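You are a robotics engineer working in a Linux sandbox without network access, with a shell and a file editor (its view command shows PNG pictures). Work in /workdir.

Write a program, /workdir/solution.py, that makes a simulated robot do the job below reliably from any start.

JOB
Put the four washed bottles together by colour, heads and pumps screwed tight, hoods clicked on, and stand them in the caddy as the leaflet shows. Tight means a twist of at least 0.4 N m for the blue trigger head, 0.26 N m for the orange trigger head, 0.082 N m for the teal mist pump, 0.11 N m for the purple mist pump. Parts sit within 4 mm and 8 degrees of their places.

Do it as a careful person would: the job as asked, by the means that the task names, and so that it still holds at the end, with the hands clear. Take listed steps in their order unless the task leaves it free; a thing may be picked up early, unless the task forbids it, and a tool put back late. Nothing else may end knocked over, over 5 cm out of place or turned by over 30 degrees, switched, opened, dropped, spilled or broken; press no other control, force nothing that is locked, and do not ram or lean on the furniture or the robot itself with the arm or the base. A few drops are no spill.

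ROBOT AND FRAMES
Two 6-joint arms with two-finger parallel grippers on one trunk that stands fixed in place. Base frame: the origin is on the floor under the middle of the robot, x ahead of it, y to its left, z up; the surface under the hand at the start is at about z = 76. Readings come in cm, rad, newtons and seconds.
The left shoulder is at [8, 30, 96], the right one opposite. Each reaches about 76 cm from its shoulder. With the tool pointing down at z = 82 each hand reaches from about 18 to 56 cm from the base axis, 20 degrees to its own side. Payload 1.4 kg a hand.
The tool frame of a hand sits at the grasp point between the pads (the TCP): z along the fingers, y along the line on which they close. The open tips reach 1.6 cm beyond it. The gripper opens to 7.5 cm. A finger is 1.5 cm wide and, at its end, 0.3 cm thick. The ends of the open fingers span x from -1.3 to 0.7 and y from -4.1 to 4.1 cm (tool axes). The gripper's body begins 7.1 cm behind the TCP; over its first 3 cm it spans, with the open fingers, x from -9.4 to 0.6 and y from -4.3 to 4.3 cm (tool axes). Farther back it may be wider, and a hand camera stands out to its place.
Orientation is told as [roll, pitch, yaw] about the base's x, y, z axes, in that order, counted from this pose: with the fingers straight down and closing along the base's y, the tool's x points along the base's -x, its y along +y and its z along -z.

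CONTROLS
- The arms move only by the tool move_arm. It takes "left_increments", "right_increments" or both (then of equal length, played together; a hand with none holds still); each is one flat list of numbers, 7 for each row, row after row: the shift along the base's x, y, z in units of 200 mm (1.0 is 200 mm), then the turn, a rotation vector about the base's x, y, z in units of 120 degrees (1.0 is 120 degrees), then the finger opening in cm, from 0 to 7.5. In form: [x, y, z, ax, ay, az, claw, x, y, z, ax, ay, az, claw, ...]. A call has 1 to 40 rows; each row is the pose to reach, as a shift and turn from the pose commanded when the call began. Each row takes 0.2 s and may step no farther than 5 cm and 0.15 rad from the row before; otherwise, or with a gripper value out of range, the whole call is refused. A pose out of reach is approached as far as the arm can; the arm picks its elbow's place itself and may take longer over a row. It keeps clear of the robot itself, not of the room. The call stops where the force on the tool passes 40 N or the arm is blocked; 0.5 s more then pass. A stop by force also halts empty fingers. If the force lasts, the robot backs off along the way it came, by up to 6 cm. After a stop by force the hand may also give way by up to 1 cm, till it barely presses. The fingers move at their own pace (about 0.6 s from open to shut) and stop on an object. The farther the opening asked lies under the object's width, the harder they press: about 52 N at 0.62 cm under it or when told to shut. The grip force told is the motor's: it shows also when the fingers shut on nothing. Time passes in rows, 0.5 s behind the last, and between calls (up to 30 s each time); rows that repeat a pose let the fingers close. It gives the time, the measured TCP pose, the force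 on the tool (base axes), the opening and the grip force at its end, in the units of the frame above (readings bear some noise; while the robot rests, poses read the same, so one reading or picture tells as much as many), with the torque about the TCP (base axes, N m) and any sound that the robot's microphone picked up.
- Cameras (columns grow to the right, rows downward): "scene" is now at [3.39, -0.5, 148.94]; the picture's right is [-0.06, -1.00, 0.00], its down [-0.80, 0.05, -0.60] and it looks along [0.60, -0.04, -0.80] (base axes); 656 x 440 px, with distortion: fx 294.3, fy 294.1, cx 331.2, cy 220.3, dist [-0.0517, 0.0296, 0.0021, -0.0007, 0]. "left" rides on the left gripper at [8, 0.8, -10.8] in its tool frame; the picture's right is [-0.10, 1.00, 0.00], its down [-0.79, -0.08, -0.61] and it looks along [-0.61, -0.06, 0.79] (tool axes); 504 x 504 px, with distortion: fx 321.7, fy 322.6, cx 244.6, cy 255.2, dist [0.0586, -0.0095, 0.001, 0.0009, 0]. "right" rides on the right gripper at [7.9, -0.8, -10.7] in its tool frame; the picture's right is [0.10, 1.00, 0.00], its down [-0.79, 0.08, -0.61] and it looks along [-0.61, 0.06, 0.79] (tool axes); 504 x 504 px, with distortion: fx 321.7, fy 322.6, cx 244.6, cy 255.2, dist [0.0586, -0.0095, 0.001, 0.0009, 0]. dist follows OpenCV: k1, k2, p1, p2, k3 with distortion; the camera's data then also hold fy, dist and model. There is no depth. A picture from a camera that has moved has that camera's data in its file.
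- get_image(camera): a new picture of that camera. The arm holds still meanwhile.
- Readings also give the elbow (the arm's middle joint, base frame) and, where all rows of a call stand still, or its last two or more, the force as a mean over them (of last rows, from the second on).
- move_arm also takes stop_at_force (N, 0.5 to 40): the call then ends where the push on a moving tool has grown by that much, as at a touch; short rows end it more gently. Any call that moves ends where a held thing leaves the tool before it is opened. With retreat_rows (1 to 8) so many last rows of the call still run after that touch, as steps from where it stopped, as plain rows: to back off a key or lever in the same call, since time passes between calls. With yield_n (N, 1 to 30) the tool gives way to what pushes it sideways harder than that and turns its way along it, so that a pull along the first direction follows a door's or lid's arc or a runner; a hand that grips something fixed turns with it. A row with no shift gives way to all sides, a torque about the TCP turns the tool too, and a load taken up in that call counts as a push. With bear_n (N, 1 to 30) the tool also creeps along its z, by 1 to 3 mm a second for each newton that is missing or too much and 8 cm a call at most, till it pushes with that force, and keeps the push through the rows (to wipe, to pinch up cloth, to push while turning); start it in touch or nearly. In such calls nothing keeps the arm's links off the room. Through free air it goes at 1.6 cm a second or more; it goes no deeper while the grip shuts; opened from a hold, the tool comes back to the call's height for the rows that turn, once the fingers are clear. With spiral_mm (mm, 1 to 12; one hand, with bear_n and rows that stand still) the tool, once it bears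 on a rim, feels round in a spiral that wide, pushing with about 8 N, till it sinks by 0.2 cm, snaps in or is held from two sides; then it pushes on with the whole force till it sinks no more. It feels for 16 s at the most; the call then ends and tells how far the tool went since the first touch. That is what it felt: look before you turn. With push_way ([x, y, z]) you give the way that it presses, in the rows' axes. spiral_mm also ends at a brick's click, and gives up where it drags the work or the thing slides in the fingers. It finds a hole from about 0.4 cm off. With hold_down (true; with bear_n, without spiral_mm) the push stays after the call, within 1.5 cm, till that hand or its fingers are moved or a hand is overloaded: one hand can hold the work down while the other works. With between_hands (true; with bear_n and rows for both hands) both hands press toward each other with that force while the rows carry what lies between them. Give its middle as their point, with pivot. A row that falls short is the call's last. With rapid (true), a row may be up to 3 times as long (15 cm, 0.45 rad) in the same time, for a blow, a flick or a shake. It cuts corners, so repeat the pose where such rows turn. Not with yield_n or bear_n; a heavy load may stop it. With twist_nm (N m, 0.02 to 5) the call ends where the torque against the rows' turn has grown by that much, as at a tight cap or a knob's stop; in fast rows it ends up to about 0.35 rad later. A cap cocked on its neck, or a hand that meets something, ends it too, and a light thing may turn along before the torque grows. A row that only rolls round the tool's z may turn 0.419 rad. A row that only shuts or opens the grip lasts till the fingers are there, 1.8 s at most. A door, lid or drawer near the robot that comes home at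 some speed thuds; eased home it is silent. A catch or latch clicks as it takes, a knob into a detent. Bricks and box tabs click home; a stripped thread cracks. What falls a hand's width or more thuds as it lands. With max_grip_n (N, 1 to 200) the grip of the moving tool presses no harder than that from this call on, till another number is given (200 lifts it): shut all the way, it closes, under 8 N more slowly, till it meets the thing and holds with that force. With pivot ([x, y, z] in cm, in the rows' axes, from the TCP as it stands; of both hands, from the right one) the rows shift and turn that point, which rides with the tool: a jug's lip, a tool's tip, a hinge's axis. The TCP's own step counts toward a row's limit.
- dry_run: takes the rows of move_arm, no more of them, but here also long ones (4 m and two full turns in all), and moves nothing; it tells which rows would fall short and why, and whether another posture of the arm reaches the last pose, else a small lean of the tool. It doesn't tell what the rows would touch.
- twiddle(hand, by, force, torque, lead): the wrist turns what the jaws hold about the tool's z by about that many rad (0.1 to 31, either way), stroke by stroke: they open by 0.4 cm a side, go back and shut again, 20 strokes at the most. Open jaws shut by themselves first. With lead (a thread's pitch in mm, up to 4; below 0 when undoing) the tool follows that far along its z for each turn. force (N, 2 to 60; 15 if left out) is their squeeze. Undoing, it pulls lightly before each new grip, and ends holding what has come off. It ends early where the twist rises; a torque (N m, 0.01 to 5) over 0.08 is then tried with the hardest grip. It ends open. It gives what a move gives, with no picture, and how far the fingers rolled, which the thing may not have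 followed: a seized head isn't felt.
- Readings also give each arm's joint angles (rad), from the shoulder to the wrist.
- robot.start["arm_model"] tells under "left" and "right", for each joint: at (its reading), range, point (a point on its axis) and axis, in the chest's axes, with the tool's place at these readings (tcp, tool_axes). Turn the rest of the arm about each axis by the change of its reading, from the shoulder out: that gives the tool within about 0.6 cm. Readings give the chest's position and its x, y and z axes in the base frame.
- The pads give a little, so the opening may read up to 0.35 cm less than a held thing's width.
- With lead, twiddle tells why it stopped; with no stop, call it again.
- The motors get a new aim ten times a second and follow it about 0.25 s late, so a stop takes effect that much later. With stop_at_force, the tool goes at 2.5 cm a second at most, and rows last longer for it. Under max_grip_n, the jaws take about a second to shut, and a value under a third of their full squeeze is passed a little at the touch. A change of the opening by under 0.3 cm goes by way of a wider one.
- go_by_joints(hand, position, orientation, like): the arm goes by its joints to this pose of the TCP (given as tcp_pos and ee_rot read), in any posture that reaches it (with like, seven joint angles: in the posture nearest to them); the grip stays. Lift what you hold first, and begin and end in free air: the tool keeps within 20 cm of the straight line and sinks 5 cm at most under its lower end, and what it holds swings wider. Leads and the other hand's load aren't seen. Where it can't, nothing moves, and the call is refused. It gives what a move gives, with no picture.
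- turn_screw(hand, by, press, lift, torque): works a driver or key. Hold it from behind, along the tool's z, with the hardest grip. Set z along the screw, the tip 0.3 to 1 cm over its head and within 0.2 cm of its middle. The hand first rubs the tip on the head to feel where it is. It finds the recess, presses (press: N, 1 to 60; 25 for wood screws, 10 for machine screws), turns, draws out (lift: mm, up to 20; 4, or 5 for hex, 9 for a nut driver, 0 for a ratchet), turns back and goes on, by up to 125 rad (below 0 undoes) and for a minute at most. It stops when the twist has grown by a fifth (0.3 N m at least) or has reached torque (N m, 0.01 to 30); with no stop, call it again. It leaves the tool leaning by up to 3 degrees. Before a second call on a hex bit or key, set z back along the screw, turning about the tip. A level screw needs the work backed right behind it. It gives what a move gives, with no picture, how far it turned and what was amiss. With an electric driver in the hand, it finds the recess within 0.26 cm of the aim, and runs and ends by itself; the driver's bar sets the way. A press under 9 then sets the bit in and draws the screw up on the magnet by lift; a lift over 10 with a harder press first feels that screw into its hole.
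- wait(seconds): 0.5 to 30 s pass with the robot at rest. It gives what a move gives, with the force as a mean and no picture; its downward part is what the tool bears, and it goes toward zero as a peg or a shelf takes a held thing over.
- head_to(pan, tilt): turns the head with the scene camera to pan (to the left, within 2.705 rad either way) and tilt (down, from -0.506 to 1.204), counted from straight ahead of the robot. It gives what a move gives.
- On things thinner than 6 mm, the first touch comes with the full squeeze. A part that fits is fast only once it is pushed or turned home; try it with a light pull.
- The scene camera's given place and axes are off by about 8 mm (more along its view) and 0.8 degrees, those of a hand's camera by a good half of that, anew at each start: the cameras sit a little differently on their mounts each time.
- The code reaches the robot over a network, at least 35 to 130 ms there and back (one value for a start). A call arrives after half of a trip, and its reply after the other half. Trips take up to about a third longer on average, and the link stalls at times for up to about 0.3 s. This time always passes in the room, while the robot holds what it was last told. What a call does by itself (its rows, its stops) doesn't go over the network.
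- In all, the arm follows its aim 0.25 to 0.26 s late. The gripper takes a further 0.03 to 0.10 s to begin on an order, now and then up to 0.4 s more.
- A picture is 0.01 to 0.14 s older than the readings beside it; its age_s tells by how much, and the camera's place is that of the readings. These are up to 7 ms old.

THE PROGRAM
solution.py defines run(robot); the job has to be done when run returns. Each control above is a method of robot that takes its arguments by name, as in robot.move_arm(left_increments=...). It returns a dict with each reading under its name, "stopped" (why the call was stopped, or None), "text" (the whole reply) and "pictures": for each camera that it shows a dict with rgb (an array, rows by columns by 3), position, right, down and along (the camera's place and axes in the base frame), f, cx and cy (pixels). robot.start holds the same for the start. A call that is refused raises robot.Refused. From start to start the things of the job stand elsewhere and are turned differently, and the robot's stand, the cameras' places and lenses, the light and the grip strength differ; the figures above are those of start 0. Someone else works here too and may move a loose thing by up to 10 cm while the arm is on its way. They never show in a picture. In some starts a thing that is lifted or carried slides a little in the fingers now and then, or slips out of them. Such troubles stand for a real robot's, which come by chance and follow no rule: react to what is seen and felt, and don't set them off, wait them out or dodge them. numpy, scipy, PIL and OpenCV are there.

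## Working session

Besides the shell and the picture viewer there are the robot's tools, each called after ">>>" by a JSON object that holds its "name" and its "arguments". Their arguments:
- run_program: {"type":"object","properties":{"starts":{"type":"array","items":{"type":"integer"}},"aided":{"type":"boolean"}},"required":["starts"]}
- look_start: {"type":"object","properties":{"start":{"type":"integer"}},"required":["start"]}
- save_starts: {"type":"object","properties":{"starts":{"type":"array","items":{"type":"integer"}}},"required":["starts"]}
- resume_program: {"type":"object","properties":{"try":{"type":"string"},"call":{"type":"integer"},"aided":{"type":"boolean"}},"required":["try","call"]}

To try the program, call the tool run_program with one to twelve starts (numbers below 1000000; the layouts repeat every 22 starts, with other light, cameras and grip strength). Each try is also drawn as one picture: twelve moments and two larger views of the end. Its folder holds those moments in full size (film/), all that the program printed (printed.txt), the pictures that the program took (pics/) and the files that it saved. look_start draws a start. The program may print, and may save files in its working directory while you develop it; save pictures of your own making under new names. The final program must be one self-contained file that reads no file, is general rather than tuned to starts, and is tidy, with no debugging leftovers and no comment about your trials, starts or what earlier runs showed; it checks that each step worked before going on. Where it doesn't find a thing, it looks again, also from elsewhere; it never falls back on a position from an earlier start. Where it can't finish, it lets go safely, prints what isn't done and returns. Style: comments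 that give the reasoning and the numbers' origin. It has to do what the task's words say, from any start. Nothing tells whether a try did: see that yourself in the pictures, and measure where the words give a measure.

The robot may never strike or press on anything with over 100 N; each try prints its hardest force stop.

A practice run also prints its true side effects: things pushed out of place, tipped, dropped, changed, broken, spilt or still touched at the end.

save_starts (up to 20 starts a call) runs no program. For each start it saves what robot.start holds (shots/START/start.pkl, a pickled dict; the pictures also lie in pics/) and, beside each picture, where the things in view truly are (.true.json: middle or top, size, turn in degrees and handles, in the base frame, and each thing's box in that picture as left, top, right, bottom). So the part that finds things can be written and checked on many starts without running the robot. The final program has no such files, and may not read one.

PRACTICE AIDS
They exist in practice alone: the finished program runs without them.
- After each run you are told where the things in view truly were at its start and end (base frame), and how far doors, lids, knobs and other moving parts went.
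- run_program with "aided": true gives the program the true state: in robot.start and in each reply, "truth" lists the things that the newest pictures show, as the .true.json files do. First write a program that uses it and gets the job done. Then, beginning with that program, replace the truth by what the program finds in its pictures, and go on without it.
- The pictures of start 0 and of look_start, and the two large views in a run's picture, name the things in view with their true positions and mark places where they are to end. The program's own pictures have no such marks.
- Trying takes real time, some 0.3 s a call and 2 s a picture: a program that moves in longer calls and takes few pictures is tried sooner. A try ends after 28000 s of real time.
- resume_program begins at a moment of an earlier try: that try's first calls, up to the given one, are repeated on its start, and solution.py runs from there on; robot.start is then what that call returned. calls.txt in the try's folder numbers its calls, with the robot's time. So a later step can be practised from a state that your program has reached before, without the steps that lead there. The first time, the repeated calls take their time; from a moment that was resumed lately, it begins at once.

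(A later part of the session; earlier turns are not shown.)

```bash
cd /workdir; ls runs/034_start111/pics | sed -n '300,345p' | tr '\n' ' '; ls runs/034_start111/fits | grep -E "15[7-9]|16[0-4]"; sed -n '600,622p' runs/034_start111/calls.txt | cut -c1-200; cat src/h_hands.py
```

```text
409_right.png 420_right.json 420_right.png 422_right.json 422_right.png 424_right.json 424_right.png 439_right.json 439_right.png 441_right.json 441_right.png 443_right.json 443_right.png 455_right.json 455_right.png 457_right.json 457_right.png 459_right.json 459_right.png 475_right.json 475_right.png 477_right.json 477_right.png 479_right.json 479_right.png 486_right.json 486_right.png 489_right.json 489_right.png 491_right.json 491_right.png 506_right.json 506_right.png 508_right.json 508_right.png 510_right.json 510_right.png 523_right.json 523_right.png 526_right.json 526_right.png 528_right.json 528_right.png 537_right.json 537_right.png 539_right.json 157.jpg
158.jpg
159.jpg
160.jpg
161.jpg
162.jpg
163.jpg
164.jpg
600 1144.5 s move_arm
601 1145.5 s move_arm
602 1147.1 s move_arm
603 1148.1 s move_arm
604 1150.0 s move_arm
605 1150.1 s get_image
606 1157.4 s move_arm
607 1157.5 s get_image
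608 1158.8 s move_arm
609 1159.8 s move_arm
610 1160.8 s move_arm
611 1161.8 s move_arm
612 1163.4 s move_arm
613 1164.4 s move_arm
614 1165.4 s move_arm
615 1166.5 s move_arm
616 1167.9 s move_arm
617 1168.9 s move_arm
618 1172.0 s move_arm
619 1172.1 s get_image
620 1173.7 s move_arm
621 1182.2 s move_arm
622 1191.0 s move_arm


# ---------------------------------------------------------------------------------------------
# Taking a thing and setting it down. A picture before each touch and after each grasp puts the
# thing's pose right as that hand sees it, so that what is left of the arm's error cancels.
# ---------------------------------------------------------------------------------------------

def creep(cell, arm, T, force=20, partly=False):
    """A straight move among things. Joint friction alone reads as up to 15 N."""
    stopped = cell.line(arm, T, partly=partly, stop_at_force=force)
    if stopped:
        raise Failed(f'the {arm.hand} hand met something: {stopped}')


def touch_down(cell, arm, force):
    """Sinks till the hand presses down with that force."""
    cell.move(arm, [[0] * 6] * 4, bear_n=force, push_way=[0, 0, -1])


def approach(cell, arm, thing, where, opening):
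    """Brings the hand to BACK short of the pose that where() gives. It looks from farther off
    first, in case someone has moved the thing to where the hand is going."""
    park(cell, cell.other(arm))
    hovers = arm.posture(np.array([shifted(backed(where(), back), rise * UP)
                                   for back, rise in ((10, 4), (12, 1), (7, 5), (9, 0), (4, 4), (BACK, 0))]))
    gap = [clearance(arm, hovers, jaws, surroundings(cell, arm), arm.load) for jaws in (opening, arm.opening)]
    if np.min(gap, 0).max() < 0.8 and not arm.held:
        cell.jaws(arm, opening)
        gap.pop()
    travel(cell, arm, hovers[np.argmax(np.where(leeway(hovers) > 0.04, np.min(gap, 0).clip(max=0.8), -9))])
    if not arm.held:
        cell.jaws(arm, opening)
    see_resting(cell, arm, thing, look(cell, arm))
    travel(cell, arm, arm.posture(backed(where(), BACK)))
    arm.refuge, view = arm.pose, look(cell, arm)
    see_resting(cell, arm, thing, view)
    if arm.held:
        see_held(cell, arm, view)


def come_in(cell, arm, T):
    """The joints' friction is the same all along a straight way, so the hand settles on the way in."""
    cell.line(arm, backed(T, BACK - 1))
    cell.line(arm, backed(T, 2.4))
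    cell.settle(arm, backed(T, 2.4))
    creep(cell, arm, T)
    cell.settle(arm, T, 0.12)


def grasp(cell, thing, pick):
    arm = pick.arm
    cell.note('pick', thing, pick)
    approach(cell, arm, thing, lambda: thing.pose @ pick.tool, pick.opening)
    T = thing.pose @ pick.tool
    if room(arm, T[None], np.array([pick.opening]), np.array([pick.width]), 0, cell.scenery(thing))[0] < 0:
        raise Failed(f'the {thing} lies otherwise than it seemed')
    arm.pick = pick
    come_in(cell, arm, T)
    # Shutting centres the thing between the pads.
    grip = inv(arm.pose) @ thing.pose
    cell.jaws(arm, 0)
    thing.stationed = False
    if not max(SHUT, pick.width - 0.45) < arm.opening < pick.width + 0.25:
        thing.missing = True
        raise Failed(f'the fingers missed the {thing}')
    thing.losses = 0
    arm.held, arm.grip, arm.refuge = thing, pose((grip - inv(pick.tool))[:3, 3] * [1, 0, 1]) @ inv(pick.tool), None
    arm.locate()


def take(cell, thing, pick):
    grasp(cell, thing, pick)
    creep(cell, pick.arm, shifted(pick.arm.pose, pick.lift * UP), 25, partly=pick.lift <= 3)
    see_held(cell, pick.arm, look(cell, pick.arm))


def let_go(cell, arm):
    thing, arm.held = arm.held, None
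    arm.refuge = backed(arm.pose, BACK)
    cell.jaws(arm, arm.pick.opening)
    arm.pick = None
    cell.line(arm, backed(arm.pose, BACK), partly=True)
    see_resting(cell, arm, thing, look(cell, arm))


def bring(cell, arm, goal, drop, base=None, exactly=False):
    """Takes what is held to drop over the goal, which may be a place on another thing, the base.
    Returns the tool's pose for the goal itself."""
    goal, thing = inv(base.pose) @ goal if base else goal, arm.held
    foot = thing.shape.low[2] * UP  # the point that goes in first

    def place():
        return (base.pose if base else HOME) @ goal
    park(cell, cell.other(arm))
    travel(cell, arm, arm.posture(shifted(place() @ inv(arm.grip), (drop + 0.8) * UP)))
    arm.refuge = arm.pose
    for _ in range(3):
        if exactly:
            seen = sight(cell, arm, base, place() @ inv(arm.grip))
        else:
            view = look(cell, arm)
            seen = see_held(cell, arm, view) or not base
            if base:
                see_resting(cell, arm, base, view)
        if not seen:
            raise Failed(f'the {thing} does not show in the fingers')
        error = at(place(), foot) - at(thing.pose, foot)
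        cell.settle(arm, shifted(place() @ inv(arm.grip), drop * UP), 0.08 if exactly else 0.12, at(arm.grip, foot))
        if norm(error[:2]) < 1 and angle(place()[:3, 2], thing.pose[:3, 2]) < 3 * DEG:
            break
    return place() @ inv(arm.grip)


def put_down(cell, arm, goal):
    T = bring(cell, arm, goal, 3)
    creep(cell, arm, shifted(T, 0.6 * UP))
    cell.settle(arm, shifted(T, 0.5 * UP), 0.15)
    creep(cell, arm, shifted(T, 0.1 * UP))
    touch_down(cell, arm, 3)
    let_go(cell, arm)


def unload(cell, arm):
    """Lets go of something that is held in an unknown way, low over a clear part of the mat."""
    x, y, around, tilt = RNG.uniform([-11, -30, 0, 0], [9, 32, 2 * np.pi, 0.6], (1500, 4)).T
    T = pose(np.c_[x, y, 0 * x + MAT_TOP + 3.5]) @ spin(2, around) @ spin(1, tilt) @ TOOL_DOWN
    free = gaps(T[:, :3, 3], cell.scenery(), 10, False)
    T = T[np.argmax(free + 30 * np.minimum(reachable(arm, T, np.zeros(len(T)), 14), 0.15))]
    park(cell, cell.other(arm))
    cell.line(arm, shifted(arm.pose, 6 * UP), partly=True, stop_at_force=12)
    travel(cell, arm, arm.posture(shifted(T, 14 * UP)))
    cell.line(arm, T, stop_at_force=8)
    if arm.held:
        arm.held.missing = True
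    arm.held, arm.pick, arm.snagged = None, None, False
    cell.jaws(arm, 4)
    cell.line(arm, shifted(T, 14 * UP), stop_at_force=20)


def set_aside(cell, arm, goal=None):
    """Sets down what is held: where it serves the goal, else where it rests well, else anyhow."""
    def choices():
        onward = stopovers(cell, arm.held, goal)
        yield onward
        yield stopovers(cell, arm.held, onward if goal else None)
        yield stopovers(cell, arm.held)
        T, _ = on_mat(cell, arm.held, 4000, RNG.uniform([40, -180], [140, 180], (500, 2)))
        yield Goal(T, 3, -12 * abs(T[:, 2, 2]), stopover=True)
    place = next((p for p in (find_place(cell, arm, c) for c in choices()) if p is not None), None)
    if place is None:
        return unload(cell, arm)
    put_down(cell, arm, place)


def advance(cell, thing, goal):
    """The Pick that takes a thing right to the goal. If there is none yet, it moves the thing on by
    one stage and returns None."""
    if cell.holder(thing):
        return set_aside(cell, cell.holder(thing), goal)
    inspect(cell, thing)
    pick, direct = find_route(cell, thing, goal)
    if direct:
        return pick
    if not pick:
        return work_free(cell, thing)
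    take(cell, thing, pick)
    put_down(cell, pick.arm, pick.goal)


def fetch(cell, thing, goal):
    """Gets a thing into a hand that can set it at the goal. Returns that arm and the pose to use."""
    for _ in range(16):
        arm = cell.holder(thing)
        place = find_place(cell, arm, goal) if arm else None
        if place is not None:
            return arm, place
        pick = advance(cell, thing, goal)
        if pick:
            take(cell, thing, pick)
    raise Failed(f'no grasp takes the {thing} where it has to go')


def stand(cell, bottle, station):
    put_down(cell, *fetch(cell, bottle, Goal(turned(station), 3)))
    bottle.stationed = True


def restation(cell, bottle):
    """Stands a bottle that cannot be worked on where it is at the best station elsewhere."""
    poses, _, stays = stations(cell, bottle)
    stand(cell, bottle, poses[min(int(stays), len(poses) - 1)])


def fetch_for(cell, part, bottle, height, drop, **needs):
    """Like fetch, for a part that goes on a bottle at that height. The bottle is first stood at
    the station that serves this best."""
    def over(poses, merits, count):
        return Goal(turned(poses @ pose(height * UP), count), drop, np.repeat(merits, count), **needs)
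    for _ in range(20):
        poses, merits, stays = stations(cell, bottle)
        arm = cell.holder(part)
        place = find_place(cell, arm, over(poses[:1], 0, 48)) if arm and stays else None
        if place is not None:
            return arm, place
        if cell.holder(bottle) or (arm and not stays):
            stand(cell, bottle, poses[np.argmax(merits - 0.08 * norm(poses[:, :3, 3] - part.middle, axis=1))])
            continue
        pick = advance(cell, part, over(poses, merits, 24))
        if pick:
            best = norm(poses[:, :2, 3] - pick.goal[:2, 3], axis=1).argmin()
            take(cell, part, pick) if stays and best == 0 else stand(cell, bottle, poses[best])
    raise Failed(f'no grasp takes the {part} to its bottle')
```

```bash
cd /workdir; ls runs/034_start111/pics | grep png | awk -F_ '$1>=596 && $1<=640' | tr '\n' ' '; python - <<'E'
from PIL import Image
import glob
ims=[Image.open(f'runs/034_start111/fits/{k}.jpg').convert('RGB') for k in (159,160,161)]
print([i.size for i in ims])
W=sum(i.size[0] for i in ims); H=max(i.size[1] for i in ims)
o=Image.new('RGB',(W,H)); x=0
for i in ims: o.paste(i,(x,0)); x+=i.size[0]
o.save('v/a.png')
E
```

```text
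601_right.png 608_right.png 612_right.png 614_right.png 617_scene.png 619_right.png 622_right.png 624_right.png [(400, 400), (400, 400), (399, 399)]
```

```bash
cd /workdir; ls runs/034_start111/pics | grep png | tr '\n' ' ' | cut -c1500-3600; grep -c get_image runs/034_start111/calls.txt; awk '$1<=619 && /get_image/' runs/034_start111/calls.txt | wc -l; ls runs/034_start111/film
```

```text
_right.png 199_right.png 209_right.png 211_right.png 220_right.png 223_right.png 225_left.png 233_right.png 234_left.png 237_right.png 238_left.png 243_right.png 245_right.png 257_right.png 259_right.png 267_right.png 271_right.png 273_right.png 281_right.png 284_right.png 286_right.png 293_right.png 296_right.png 298_right.png 309_right.png 312_right.png 314_right.png 321_right.png 323_right.png 326_right.png 336_right.png 339_right.png 341_right.png 349_right.png 351_right.png 353_right.png 368_right.png 370_right.png 372_right.png 387_right.png 390_right.png 392_right.png 405_right.png 407_right.png 409_right.png 420_right.png 422_right.png 424_right.png 439_right.png 441_right.png 443_right.png 455_right.png 457_right.png 459_right.png 475_right.png 477_right.png 479_right.png 486_right.png 489_right.png 491_right.png 506_right.png 508_right.png 510_right.png 523_right.png 526_right.png 528_right.png 537_right.png 539_right.png 542_left.png 548_right.png 549_left.png 551_right.png 552_left.png 558_right.png 561_right.png 570_right.png 574_right.png 576_left.png 601_right.png 608_right.png 612_right.png 614_right.png 617_scene.png 619_right.png 622_right.png 624_right.png 646_right.png 650_left.png 652_left.png 659_left.png 661_left.png 673_left.png 679_right.png 688_right.png 690_scene.png 692_right.png 694_right.png 697_left.png 700_right.png 703_left.png 705_left.png 708_right.png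 711_left.png 715_right.png 718_left.png 720_left.png 724_right.png 726_right.png 728_right.png 730_right.png 732_right.png 734_right.png 737_scene.png 739_right.png 742_right.png 744_right.png 746_right.png 749_right.png 751_right.png 758_right.png 760_right.png 768_right.png 773_right.png 775_right.png 783_right.png 786_right.png 789_left.png 793_right.png 794_left.png 796_right.png 797_left.png 803_right.png 809_scene.png 811_left.png 814_right.png 816_right.png 818_right.png 821_left.png 824_right.png 826_right.png 829_left.png 831_left.png 833_left.png 835_left.png 839_right.png 841_right.png 845_left.png 849_right.png 851_right.png 854_left.png 858_right.png 860_right.png 865_r
286
129
00_0s.png
01_80s.png
02_138s.png
03_298s.png
04_585s.png
05_910s.png
06_1072s.png
07_1345s.png
08_1670s.png
09_2148s.png
10_2288s.png
11_2438s.png
```

View /workdir/v/a.png

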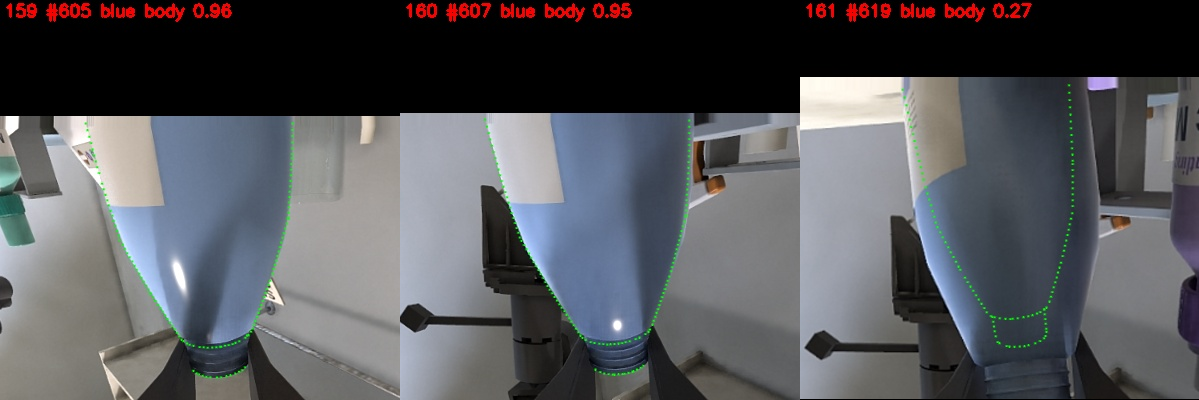

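```bash
cd /workdir; cat src/g_plan.py
```

```text
# ---------------------------------------------------------------------------------------------
# Room for an arm, and ways through it
# ---------------------------------------------------------------------------------------------

@lru_cache(None)
def probes(hand):
    """Points over a hand, the way each moves as the fingers open, and the margin each keeps.
    They lie closest at the fingertips; the margin grows with their spacing."""
    groups = [(PALM.skin(1.5), 0), (CAMERA_BODY[hand].skin(1.2), 0)]
    for side, shape in FINGERS.items():
        groups += [(solid.skin(spacing), side) for solid, spacing in zip(shape.solids, (0.4, 0.8, 1.2))]
    points = np.vstack([p for p, _ in groups])
    sides = np.concatenate([np.full(len(p), side) for p, side in groups])
    return points, np.outer(sides, [0, 0.5, 0]), np.clip(-0.07 * (points[:, 2] + 1), 0, 0.7)


def hand_points(hand, T, opening):
    points, slide, margin = probes(hand)
    return carry(T, points + np.multiply.outer(opening, slide)), margin


def gaps(points, obstacles, reach, floor=True):
    flat = points.reshape(-1, 3)
    found = np.minimum(flat[:, 2] - ground(flat, 0.2), reach) if floor else np.full(len(flat), float(reach))
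    low, high = flat.min(0) - reach, flat.max(0) + reach
    for shape, T in obstacles:
        corners = carry(T, shape.corners)
        if (corners.max(0) > low).all() and (corners.min(0) < high).all():
            found = np.minimum(found, shape.gap(T, flat, reach))
    return found.reshape(points.shape[:-1])


def limb_clearance(arm, q, opening, obstacles):
    """Balls stand for the wrist, the motor beside it and the forearm."""
    joints = arm.body(q)[0]
    wrist, bend, elbow, way = joints[:, 3], joints[:, 2], joints[:, 1], arm.motor_way(joints)
    balls = [wrist + k * way for k in (0, 4, 6.5)] + [(wrist + bend) / 2 + 4 * way]
    balls += [bend + k * (elbow - bend) for k in (0, 0.2, 0.4, 0.6)]
    return np.minimum(gaps(np.stack(balls, 1), obstacles, 6.3).min(-1) - 4.3, off_trunk(arm, q, opening))


def clearance(arm, q, opening, obstacles, load=None):
    """The least distance, up to 2 cm, of the arm from obstacles and bench in each of the postures q.
    load is a held shape with its pose in the tool frame."""
    if len(q) > 600:  # in parts, to spare memory
        parts = zip(*(np.array_split(rows, 8) for rows in (q, opening + np.zeros(len(q)))))
        return np.concatenate([clearance(arm, *part, obstacles, load) for part in parts])
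    T = arm.tool(q)
    points, margin = hand_points(arm.hand, T, opening)
    least = np.minimum((gaps(points, obstacles, 2.7) - margin).min(-1), limb_clearance(arm, q, opening, obstacles))
    if load:
        least = np.minimum(least, gaps(carry(T @ load[1], load[0].skin(0.7)), obstacles, 2).min(-1))
    return least


def extremes(T, opening):
    """The outermost corners of fingers and camera: enough for quick tests of many tool poses."""
    corners = np.array([[-0.6, 0.2, 1.4], [0.7, 0.2, 1.4], [-9.2, 2.4, -5.4], [0.9, 2.4, -5.4]])
    corners = corners + np.multiply.outer(opening, [[0, 0.5, 0]])
    corners[..., 2:, 1] = np.maximum(corners[..., 2:, 1], 4.4)  # the palm
    camera = [[x, y, z] for x, z in ((10.1, -11.2), (8.7, -9.3), (7.9, -12.9)) for y in (-2, 2)]
    camera = np.broadcast_to(camera, corners.shape[:-2] + (6, 3))
    return carry(T, np.concatenate([corners, corners * [1, -1, 1], camera], -2))


def above_bench(T, opening):
    points = extremes(T, opening)
    return (points[..., 2] - ground(points)).min(-1)


def off_trunk(arm, q, opening):
    """The robot keeps off itself by its own readings, so this test does without the calibration.
    It stops the wrist's joints up to 2.7 cm short of TRUNK."""
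    joints, T = chain(arm.hand, q)
    hand, wrist = (gaps(points, [(TRUNK, HOME)], 7, False).min(-1) for points in (extremes(T, opening), joints[:, 2:]))
    return np.minimum(hand, wrist - 3) - arm.shy


def densely(waypoints):
    """A path through postures in steps of about a centimetre at the hand."""
    return np.vstack([np.linspace(a, b, int(norm((b - a) * [45, 45, 35, 25, 18, 10])) + 2)
                      for a, b in zip(waypoints, waypoints[1:])])


def find_path(arm, start, goal, opening, obstacles, load, margin, ceiling):
    """A way between two postures that keeps a margin from obstacles: straight if it can be, else
    lifted by as little as will do, else by way of a random posture. Near its ends it may be as tight
    as they are; away from them the hand stays more than ceiling above the bench."""
    def clear(waypoints):
        path = densely(waypoints)
        count, T = np.arange(len(path)), arm.tool(path)
        height, aside = above_bench(T, opening), norm(T[:, None, :2, 3] - T[[0, -1], :2, 3], axis=2)
        if (height < np.minimum(ceiling, (height[[0, -1]] + 1.2 * aside).min(1) - 2)).any():
            return None
        need = np.minimum(margin, np.minimum(ends[0] + 0.06 * margin * count, ends[1] + 0.06 * margin * count[::-1]) - 0.15)
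        for part in (count[3:-1:6], count[1:-1]):
            if len(part) and (clearance(arm, path[part], opening, obstacles, load) < need[part]).any():
                return None
        return path

    def raised(q, height):
        for back in np.linspace(0, 1, 6):  # the higher it goes, the less far the arm reaches
            T = arm.tool(q)
            inward = unit((arm.body(q)[0][0] - T[:3, 3]) * [1, 1, 0])
            lifted = arm.posture(shifted(T, height * (UP + back * inward)))
            if leeway(lifted) > 0.05:
                return lifted
        return q + [0, -0.02 * height, 0, 0, 0, 0]

    def choices():
        yield [start, goal]
        for height in (3, 6, 10, 15, 20):
            first, last, middle = (raised(q, height) for q in (start, goal, (start + goal) / 2))
            yield from ([start, middle, goal], [start, first, goal], [start, last, goal],
                        [start, first, last, goal], [start, first, raised((first + last) / 2, 5), last, goal])
        for k in range(150):
            first, last = raised(start, RNG.uniform(0, 14)), raised(goal, RNG.uniform(0, 14))
            middle = first + RNG.uniform(0.2, 0.8) * (last - first) + RNG.normal(0, 0.15 + k / 400, 6)
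            if leeway(middle) > 0.05:
                yield [start, first, middle, last, goal] if k % 3 else [start, middle, goal]

    ends = clearance(arm, np.array([start, goal]), opening, obstacles, load).clip(0)
    return next((path for path in map(clear, choices()) if path is not None), None)


TALLEST = 16.5  # a finished bottle or a head in the rack stands no higher above the bench


def surroundings(cell, arm):
    return FIXTURES + cell.loose(arm.held) + cell.other(arm).shapes()


def peril(points):
    """The cost, in cm, of holding a thing at points. Should it slip, it bounces the farther the
    higher it falls from, and beyond the bench's front edge it is lost."""
    height = points[..., 2] - BENCH_TOP
    return np.maximum(BENCH_X[0] + 8 + 0.6 * height - points[..., 0], 0) + 0.2 * height


def berth(cell, arm):
    """The posture in which an arm waits. With a load, that is low over the bench beside the mat."""
    if arm.parked or not arm.held:
        return arm.q if arm.parked else PARKED
    # The same samples each time, so that plans and the later move agree.
    x, y, z, around, tilt, roll = np.random.default_rng(0).uniform([-9, 47, 79, 0, 0, 0], [3, 54, 98, 6.3, 1.2, 6.3], (6000, 6)).T
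    T = pose(np.c_[x, SIDE[arm.hand] * y, z]) @ spin(2, around) @ spin(1, tilt) @ spin(2, roll) @ TOOL_DOWN
    q, load = arm.posture(T), carry(T @ arm.grip, arm.held.shape.corners[::3])
    order = np.argsort(peril(load.mean(1)) + norm(q - arm.q, axis=1))
    order = order[((leeway(q) > 0.15) & (load[..., 2].min(1) > BENCH_TOP + 3))[order]][:100]
    return next((q[i] for i in order if clearance(arm, q[i, None], arm.opening, cell.scenery(), arm.load)[0] > 1.7), PARKED)


def standing_by(cell, arm, *without):
    """What stands round an arm once the other one is parked. Work is planned with a wide berth round
    that one's shoulder, where the readings err most and the robot soon stops the arm."""
    other = cell.other(arm)
    shoulder = rod(40, 11), cell.base @ pose([6, 30 * SIDE[other.hand], 70])
    return cell.scenery(*without) + other.shapes(berth(cell, other)) + [shoulder]


def ease_out(cell, arm, around):
    """Of many short moves from a tight spot, takes the one that gains most room, rather upward."""
    ends = arm.posture(nudged(arm.pose, RNG.normal(size=(200, 6)) * np.repeat([1.2, 0.05], 3), arm.pose[:3, 3]))
    gain = sum(clearance(arm, arm.q + part * (ends - arm.q), *around) for part in (0.3, 0.6, 1))
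    merits = gain + 0.3 * arm.tool(ends)[:, 2, 3] + 30 * np.minimum(leeway(ends), 0.05)
    cell.follow(arm, densely([arm.q, ends[merits.argmax()]]), 0.35, stop_at_force=12)


def travel(cell, arm, goal):
    """While something is lost it may stand anywhere, so the hand then goes over the top if it can."""
    if arm.refuge is not None and norm((arm.refuge - arm.pose)[:3, 3]) > 1.5:
        retreat(cell, arm)
    for _ in range(4):
        around = arm.opening, surroundings(cell, arm), arm.load
        for margin, ceiling in [(1.2, TALLEST)] * cell.wary + [(1.2, 0), (0.4, 0)]:
            path = find_path(arm, arm.q, goal, *around, margin, ceiling)
            if path is not None:
                arm.refuge = None
                stopped = cell.follow(arm, path, 0.4 if margin < 1 else 0.7 if arm.held else 1)
                if stopped:
                    raise Blocked(f'the {arm.hand} arm stopped on its way: {stopped}')
                return
        if clearance(arm, arm.q[None], *around)[0] > 0.5:
            break
        ease_out(cell, arm, around)
    raise Blocked(f'no clear way for the {arm.hand} arm')


def retreat(cell, arm):
    """Takes a hand back from among things, letting go of whatever it has not properly taken."""
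    if arm.pick and not arm.held and not arm.snagged:
        cell.jaws(arm, max(arm.pick.opening, arm.opening))
        arm.pick = None
    refuge, arm.refuge = arm.refuge, None
    if refuge is not None:
        cell.line(arm, refuge, partly=True, stop_at_force=25)


def park(cell, *arms):
    for arm in arms:
        if not arm.parked:
            travel(cell, arm, berth(cell, arm))
            arm.parked = True


# ---------------------------------------------------------------------------------------------
# Choosing a grasp that works both where a thing is and where it is to go
# ---------------------------------------------------------------------------------------------

BACK = 4.5  # the straight part of an approach or retreat


class Grasps:
    """Random grasps round the axis of a shape at pose T: tool (the tool's pose in the shape's
    frame), the width between the pads, the opening to come in with, and a merit. They keep off
    the bench there and at some pose of the goal. A grasp's lean is the angle between the fingers
    and the way down the axis."""

    def __init__(self, shape, T, count, goal=None, handles=None):
        usable = [h for h in shape.handles if (handles is None or h[0] in handles) and (goal is None or goal.allows(h[0]))]
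        chosen = RNG.integers(len(usable), size=count)
        what, low, high, self.width = (np.array(column)[chosen] for column in zip(*usable))
        frame = np.where((what == 'nozzle')[:, None, None], NOZZLE, HOME)
        self.opening = np.minimum(self.width + RNG.choice([0.6, 0.9, 1.4, 2.2], count), FULL_OPEN)
        z, way, up = RNG.uniform(low, high), RNG.choice([-1, 1], count), (T[2, :3] @ frame[:, :3, :3]).T
        # On a lying handle the fingers close about level and come from above.
        turn, lean = np.where(abs(up[2]) < 0.7, [
            np.arctan2(up[1], up[0]) + RNG.normal(size=count) * RNG.choice([0.06, 0.4], count),
            np.arccos(up[2].clip(-1, 1)) + RNG.uniform(-1.4, 1.4, count)
        ], [RNG.uniform(0, 2 * np.pi, count),
            RNG.uniform(0, 2, count) * (RNG.random(count) > 0.04) + (np.pi - 2) * (up[2] < 0)])
        turn += (what == 'tube') * RNG.normal(0, 0.6, count)  # a tube stands off the mat
        turn = np.where(np.isin(what, ('shroud', 'nozzle')), np.round(turn / np.pi) * np.pi, turn)  # flat sides
        lean = lean * (goal is None or not goal.from_above)
        contact = np.c_[RNG.uniform(-0.7, 0.1, count) * abs(np.sin(lean)), np.zeros(count), RNG.uniform(-1.2, 0.9, count)]
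        self.tool = (frame @ pose(np.outer(z, UP)) @ spin(2, turn) @ spin(1, lean) @ spin(2, np.pi * (way < 0))
                     @ TOOL_DOWN @ pose(-contact))
        # Few grasps on a low thing clear the bench by chance, so the pads slide up till they do.
        for rest in [T] + ([goal.poses[RNG.integers(len(goal.poses), size=count)]] if goal else []):
            placed = rest @ self.tool
            short = np.clip(RNG.uniform(0.22, 0.45, count) - above_bench(placed, self.opening), 0, 3)
            self.tool = self.tool @ pose(short[:, None] * placed[:, 2, :3] * [1, 0, 1])
        # A round handle touches a pad along a line. The longer that is, the less the thing can
        # swivel; the deeper inside the pad, the less a small error matters.
        on_handle = inv(frame) @ self.tool
        line = np.float32(on_handle[:, 2, 3:] + np.linspace(-2.4, 2.4, 25))
        x, ahead = (line * np.float32(row[:, 2:3]) + np.float32(row[:, 3:]) for row in inv(on_handle).swapaxes(0, 1)[[0, 2]])
        depth = reduce(np.minimum, (1.4 - ahead, 0.7 - x, 0.77 * (x + 0.6) + 0.64 * (1.4 - ahead), x + 1.9, ahead + 2.6))
        depth[(line < low[:, None]) | (line > high[:, None])] = 0
        length, depth = 0.2 * (depth > 0.1).sum(1), depth.max(1)
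        self.merit = (0.6 * np.minimum(length, 2.2) + 2.5 * np.minimum(depth, 0.7)
                      - (what == 'neck') - (what == 'tube') * (1.5 - 0.2 * z) - 0.5 * (what == 'nozzle'))
        self.what, self.twists = what, (lean == 0) & np.isin(what, ('collar', 'hood') if shape.round else 'shroud')
        self.keep((length > 0.7) & (depth > 0.35))
        # The camera must neither touch the thing nor be blinded by it.
        off_camera = shape.gap(HOME, at(self.tool, MOUNT['left'][:3, 3] * [1, 0, 1]), 5)
        self.merit -= 5 - off_camera
        self.keep(off_camera > 3.2)

    def keep(self, which):
        for name, column in vars(self).items():
            setattr(self, name, column[which])

    def fits(self, hand, shape, i):
        """How far the open fingers stay from the rest of the thing on their way in; below zero
        if they would hit it, or shut on anything but the handle."""
        def least(T, opening):
            points, margin = hand_points(hand, T, opening)
            return (gaps(points, [(shape, HOME)], 1.5, False) - margin / 2).min(-1)
        found = np.min([least(backed(self.tool[i], back), self.opening[i]) for back in (0, 1.2, 2.8)], 0)
        shut = np.minimum(*(least(backed(self.tool[i], back), self.width[i] + 0.2) for back in (0, -0.25)))
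        return np.where(shut < -0.03, -1, found)


def backed(T, by):
    return T @ pose([0, 0, -by])


def lift_needed(cell, thing, T):
    """How far a thing at pose T has to rise to come free, or None if something is over it."""
    if thing.kinds[0] in TUBE and T[2, 2] > 0.9 and T[2, 3] > 83:
        return TUBE[thing.kinds[0]] + 0.9  # it hangs by its tube in a rack or a neck
    if thing.kinds[0] == 'body' and in_caddy(T):
        return 5.0
    skin = carry(T, thing.shape.skin(0.4))
    rising = gaps(skin + np.arange(0, 13, 0.4)[:, None, None] * UP, cell.scenery(thing), 1, False)
    # It may brush along what it touches now, and a light touch on the way only nudges it.
    if (rising >= np.minimum(rising[0] - 0.1, 0)).all():
        return 3.0


def reachable(arm, T, opening, lift):
    """Leeway of the arm at tool poses T, backed off from them and lifted; -1 if the hand would
    meet the bench or the robot's own plate."""
    found = np.where(above_bench(T, opening) > 0.2, 9.0, -1)
    for other in (lambda A: A, lambda A: backed(A, BACK), lambda A: shifted(A, lift * UP)):
        i = np.flatnonzero(found > 0.03)
        poses = other(T[i])
        x, _, z = np.moveaxis(extremes(inv(arm.base) @ poses, opening[i]), -1, 0)
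        off_plate = ((x > PLATE[0] + 0.3) | (z > PLATE[1] + 0.3)).all(-1)
        found[i] = np.where(off_plate, np.minimum(found[i], leeway(arm.posture(poses))), -1)
    return found


def room(arm, T, opening, width, lift, obstacles):
    """Clearance of the open hand coming in to T, and of the shut one as it lifts."""
    found = np.full(len(T), 2.0)
    stages = [(backed(T, back), opening) for back in (0, 1.5, 3, BACK)]
    stages += [(shifted(T, by * UP), width) for by in np.linspace(0, lift, int(lift / 1.6) + 2)[1:]]
    for poses, jaws in stages:
        i = np.flatnonzero(found > 0.1)
        if len(i):
            found[i] = np.minimum(found[i], clearance(arm, arm.posture(poses[i]), jaws[i], obstacles))
    return found


def comfort(arm, T, leeways, gap):
    """The merit of tool poses. Across the body the readings err most, and a camera that looks
    upward sees no furniture to put that right."""
    across = -SIDE[arm.hand] * (inv(arm.base) @ T)[..., 1, 3]
    return (5 * np.minimum(leeways, 0.3) + 4 * np.minimum(gap, 0.4) + 0.7 * np.minimum(gap, 1)
            - 0.07 * np.maximum(across, 0) - 1.5 * ramp((T @ arm.mount)[..., 2, 2], -0.55, 0.1))


class Pick:
    """One way to take a thing, and perhaps to put it somewhere."""

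    def __init__(self, arm, grasps, i, lift, merit):
        self.arm, self.lift, self.merit, self.goal = arm, lift, merit, None
        for name in ('tool', 'width', 'opening', 'what', 'twists'):
            setattr(self, name, getattr(grasps, name)[i])


def batches(order, size=120, most=2400):
    return [order[k:k + size] for k in range(0, min(len(order), most), size)]


def find_picks(arm, shape, T, lift, obstacles, grasps, wanted=60):
    """The best grasps that can take a shape from pose T."""
    if not len(grasps.tool):
        return []
    tools, picks = T @ grasps.tool, []
    leeways = reachable(arm, tools, grasps.opening, lift)
    hopes = grasps.merit + comfort(arm, tools, leeways, above_bench(tools, grasps.opening))
    order = np.argsort(-hopes - RNG.uniform(0, 1, len(tools)))
    for i in batches(order[leeways[order] > 0.06]):
        i = i[clearance(arm, arm.posture(tools[i]), grasps.opening[i], obstacles) > 0.1]
        if len(i):
            gap = grasps.fits(arm.hand, shape, i)
            i, gap = i[gap > 0.15], gap[gap > 0.15]
        if len(i):
            gap = np.minimum(gap, room(arm, tools[i], grasps.opening[i], grasps.width[i], lift, obstacles))
            merits = grasps.merit[i] + comfort(arm, tools[i], leeways[i], gap)
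            picks += [Pick(arm, grasps, k, lift, merit) for k, merit in zip(i[gap > 0.15], merits[gap > 0.15])]
        if len(picks) >= wanted:
            break
    return sorted(picks, key=lambda p: -p.merit)


class Goal:
    """Poses at any of which a thing may be set down from drop cm above, with a merit for each. The
    work there may need the fingers straight from above, or gain by a grasp that can twist. For a
    mere stopover any handle will do."""

    def __init__(self, poses, drop, merits=0.0, from_above=False, twisting=0.0, stopover=False):
        self.poses, self.drop = poses.reshape(-1, 4, 4), drop
        self.merits = np.zeros(len(self.poses)) + merits
        self.from_above, self.twisting, self.stopover = from_above, twisting, stopover

    def allows(self, handle):
        return self.stopover or handle not in MAKESHIFT


def turned(T, count=24):
    """The poses T, each turned about its own z in even steps."""
    return (T.reshape(-1, 1, 4, 4) @ spin(2, np.arange(count) * 2 * np.pi / count)).reshape(-1, 4, 4)


def find_places(picks, goal, obstacles, least=1.0):
    """For each of one arm's picks, the best pose of the goal that it can set the thing at, and that
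    one's merit. least scales the margins that are asked for."""
    arm = picks[0].arm
    tools, openings, widths = (np.array([getattr(p, name) for p in picks]) for name in ('tool', 'opening', 'width'))
    T = (goal.poses[None] @ tools[:, None]).reshape(-1, 4, 4)
    grasp, place = np.divmod(np.arange(len(T)), len(goal.poses))
    leeways = reachable(arm, T, openings[grasp], goal.drop)
    order = np.argsort(-(comfort(arm, T, leeways, 0) + goal.merits[place] + RNG.uniform(0, 1, len(T))))
    best, merits = np.zeros(len(tools), int), np.full(len(tools), -np.inf)
    for k, i in enumerate(batches(order[leeways[order] > 0.11 * least])):
        if k > 5 and merits.max() > -np.inf:
            break
        for j, gap in zip(i, room(arm, T[i], openings[grasp[i]], widths[grasp[i]], goal.drop, obstacles)):
            merit = comfort(arm, T[j], leeways[j], gap) + goal.merits[place[j]]
            if gap > 0.2 * least and merit > merits[grasp[j]]:
                best[grasp[j]], merits[grasp[j]] = place[j], merit
    return goal.poses[best], merits


def serving(arm, grasps, poses, lift):
    """For each of some poses of a thing and each grasp, the arm's leeway there."""
    T = (poses[:, None] @ grasps.tool).reshape(-1, 4, 4)
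    return reachable(arm, T, np.tile(grasps.opening, len(poses)), lift).reshape(len(poses), -1)


def keep_serving(arm, grasps, goal, obstacles):
    """Grasps that reach none of a sample of the goal's poses are not worth a closer look."""
    grasps.keep(np.arange(min(len(grasps.tool), 90000 // min(len(goal.poses), 24))))
    if len(grasps.tool):
        some = goal.poses[RNG.permutation(len(goal.poses))[:90000 // len(grasps.tool)]]
        there = serving(arm, grasps, some, goal.drop).max(0)
        grasps.merit += 3 * np.minimum(there, 0.3) + goal.twisting * grasps.twists
        grasps.keep(there > 0.1)
    if len(goal.poses) == 1 and len(grasps.tool):
        grasps.keep(clearance(arm, arm.posture(goal.poses[0] @ grasps.tool), grasps.opening, obstacles) > 0.15)


def find_transfer(cell, thing, lift, goal):
    """The best Pick, with its goal pose, that takes a thing to the goal in one grasp, or None."""
    found = []
    for arm in cell.free_arms() if len(goal.poses) else ():
        obstacles = standing_by(cell, arm, thing)
        grasps = Grasps(thing.shape, thing.pose, 30000, goal)
        grasps.keep(reachable(arm, thing.pose @ grasps.tool, grasps.opening, lift) > 0.06)
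        keep_serving(arm, grasps, goal, obstacles)
        picks = find_picks(arm, thing.shape, thing.pose, lift, obstacles, grasps)
        for pick, place, merit in zip(picks, *find_places(picks, goal, obstacles)) if picks else ():
            pick.goal, pick.merit = place, pick.merit + merit
            found += [pick] * bool(merit > -np.inf)
    return max(found, key=lambda p: p.merit, default=None)


def find_route(cell, thing, goal):
    """The first Pick on a thing's way to the goal, and whether it leads right there. Failing
    that it leads to a place from which one more grasp does, or two more."""
    lift = lift_needed(cell, thing, thing.pose)
    for regrasps in range(3 if lift else 0):
        goal = stopovers(cell, thing, goal) if regrasps else goal
        pick = find_transfer(cell, thing, lift, goal)
        if pick:
            return pick, not regrasps
    return None, False


def find_place(cell, arm, goal):
    """The best pose of the goal for what an arm holds, or None."""
    arm.pick.tool = inv(arm.grip)
    if len(goal.poses) and goal.allows(arm.pick.what) and (not goal.from_above or angle(-arm.grip[:3, 2], UP) < 0.25):
        place, merit = find_places([arm.pick], goal, standing_by(cell, arm, arm.held), least=0.4)
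        return place[0] if merit[0] > -np.inf else None


def on_mat(cell, thing, count, attitudes):
    """Random poses on the mat, each with one of some attitudes (tilt and roll in degrees), and
    how far each stays from everything else. For a held thing, only those that its arm reaches."""
    arm = cell.holder(thing)
    tries = count * (12 if arm else 1)
    tilt, roll = np.transpose(np.array(attitudes)[RNG.integers(len(attitudes), size=tries)]) * DEG
    places = RNG.uniform(*zip(MAT_X, MAT_Y, (-np.pi, np.pi)), (tries, 3))
    T = laid(thing.shape, np.c_[places, tilt, roll, np.zeros(tries)])
    if arm:
        T = T[np.argsort(reachable(arm, T @ inv(arm.grip), np.full(tries, arm.pick.opening), 3) < 0.05, kind='stable')[:count]]
    # What lies may roll a little, so it stays farther from the mat's edge.
    border = np.where(T[:, 2, 2] < 0.99, 2.5 if thing.round else 1, 0.5)
    T = T[ground(carry(T, thing.shape.corners[::3]), -border[:, None]).min(1) == MAT_TOP]
    points = carry(T, thing.shape.skin(1.5))
    gap = np.minimum(gaps(points, cell.scenery(thing), 5, False), gaps(points, [(TRUNK, cell.base)], 5, False))
    # Under a rack there is room, but no way in from above.
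    gap = np.minimum(gap, gaps(points * [1, 1, 0] + 84.2 * UP, [(PUMP_RACK, HOME), (HEAD_RACK, pose(-2.2 * UP))], 5, False)).min(1)
    return T[gap > 1.5], gap[gap > 1.5]


def attitudes(cell, thing):
    """How a thing rests by itself on the mat, as tilt and roll. A round one lies on any side: it
    keeps its present roll, or takes one at which the fingers that hold it are level."""
    arm = cell.holder(thing)
    if not thing.round:
        rolls = [-90, 90]
    elif arm:
        rolls = np.arctan2(*arm.grip[1, :2]) / DEG + np.array([0, 180])
    else:
        rolls = [np.arctan2(thing.pose[2, 1], -thing.pose[2, 0]) / DEG]
    return [(102 if thing.kinds == ('head',) else 90, roll) for roll in rolls] + [(0, 0)] * (thing.kinds[0] not in TUBE)


def stopovers(cell, thing, goal=None):
    """Places to set a thing down from which a new grasp takes it on to the goal, the better the
    more easily. Standing is better than lying, since it cannot roll."""
    T, gap = on_mat(cell, thing, 1500, attitudes(cell, thing))
    T, gap = T[:250], gap[:250]
    merits = 0.4 * gap + 3 * np.maximum(T[:, 2, 2], 0) - 0.02 * norm(T[:, :3, 3] - thing.middle, axis=1)
    onward = np.full(len(T), float(goal is None))
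    for arm in cell.arms.values() if goal and len(goal.poses) else ():
        for lying in np.unique(T[:, 2, :3].round(3), axis=0):
            alike = np.flatnonzero(norm(T[:, 2, :3] - lying, axis=1) < 0.01)
            grasps = Grasps(thing.shape, T[alike[0]], 6000, goal)
            grasps.keep(above_bench(T[alike[0]] @ grasps.tool, grasps.opening) > 0.2)
            keep_serving(arm, grasps, goal, cell.scenery(thing))
            grasps.keep(np.argsort(-grasps.merit - RNG.uniform(0, 2, len(grasps.tool)))[:400])
            if len(grasps.tool):
                grasps.keep((grasps.fits(arm.hand, thing.shape, slice(None)) > 0.2) & ~np.isin(grasps.what, MAKESHIFT))
            if len(grasps.tool):
                ease = serving(arm, grasps, T[alike], 3)
                onward[alike] = np.maximum(onward[alike], (ease > 0.1).any(1) + np.minimum((ease > 0.2).mean(1), 0.3) * 4)
    return Goal(T[onward > 0], 3, (merits + 3 * onward)[onward > 0], stopover=True)


TOP_GRASP = {'pump': LOOSE['pump'] + 0.7, 'head': LOOSE['head'] + 4.4}  # the TCP above a bottle's bottom
MAT_STROKE = 3.4  # most of the wrist's roll


def unrolled(arm, T, grip):
    """Poses of a thing held with that grip, turned about its axis till the wrist's roll is in mid-range."""
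    for _ in range(2):
        T = T @ spin(2, -SIDE[arm.hand] * arm.posture(T @ inv(grip))[..., 5])
    return T


def stations(cell, bottle):
    """Places all along the mat to stand a bottle at for work from straight above, by either hand
    through a whole stroke, with their merits, and whether the first is where it stands already."""
    T, gap = on_mat(cell, bottle, 1200, [(0, 0)])
    obstacles = cell.scenery(bottle)
    stays = bottle.standing and abs(bottle.pose[2, 3] - ground(bottle.middle)) < 0.3 and not cell.holder(bottle)
    if stays:
        T, gap = np.r_[[bottle.pose], T], np.r_[gaps(carry(bottle.pose, bottle.shape.skin(1.5)), obstacles, 5, False).min(), gap]
    grip = inv(pose(TOP_GRASP[CLOSURE[bottle.colour]] * UP) @ TOOL_DOWN)
    merits = np.full(len(T), -np.inf)
    for arm in cell.arms.values():
        tools = unrolled(arm, T, grip)[:, None] @ spin(2, np.linspace(-1, 1, 5) * MAT_STROKE / 2) @ inv(grip)
        ease = np.minimum(leeway(arm.posture(tools)), leeway(arm.posture(backed(tools, BACK + 1.5)))).min(1)
        i = np.flatnonzero(ease > 0.1)[:120]
        if len(i):
            free = clearance(arm, arm.posture(tools[i].reshape(-1, 4, 4)), 4.5, obstacles).reshape(len(i), -1).min(1)
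            # Farther from the bench's edge, a bottle that is knocked over stays on it.
            merit = (10 * np.minimum(ease[i], 0.25) + free + 0.3 * gap[i] - 0.01 * abs(T[i, 1, 3] + 3)
                     - 0.1 * np.maximum(BENCH_X[0] + 13 - T[i, 0, 3], 0))
            merits[i] = np.maximum(merits[i], np.where(free > 0.8, merit, -np.inf))
    least = max(merits.max() - 1.5, 0)
    stays = stays and merits[0] > (0 if bottle.stationed else least - 0.6)
    if stays:
        merits[0] = max(merits[0], least - 0.6) + 2.5  # what moving it would cost
    order = np.argsort(-merits)[:np.sum(merits > least)]
    best = order[np.sort(np.unique(T[order, 1, 3] // 5, return_index=True)[1])]
    if not len(best):
        raise Failed(f'no place to work on the {bottle}')
    return T[best], merits[best], stays
```

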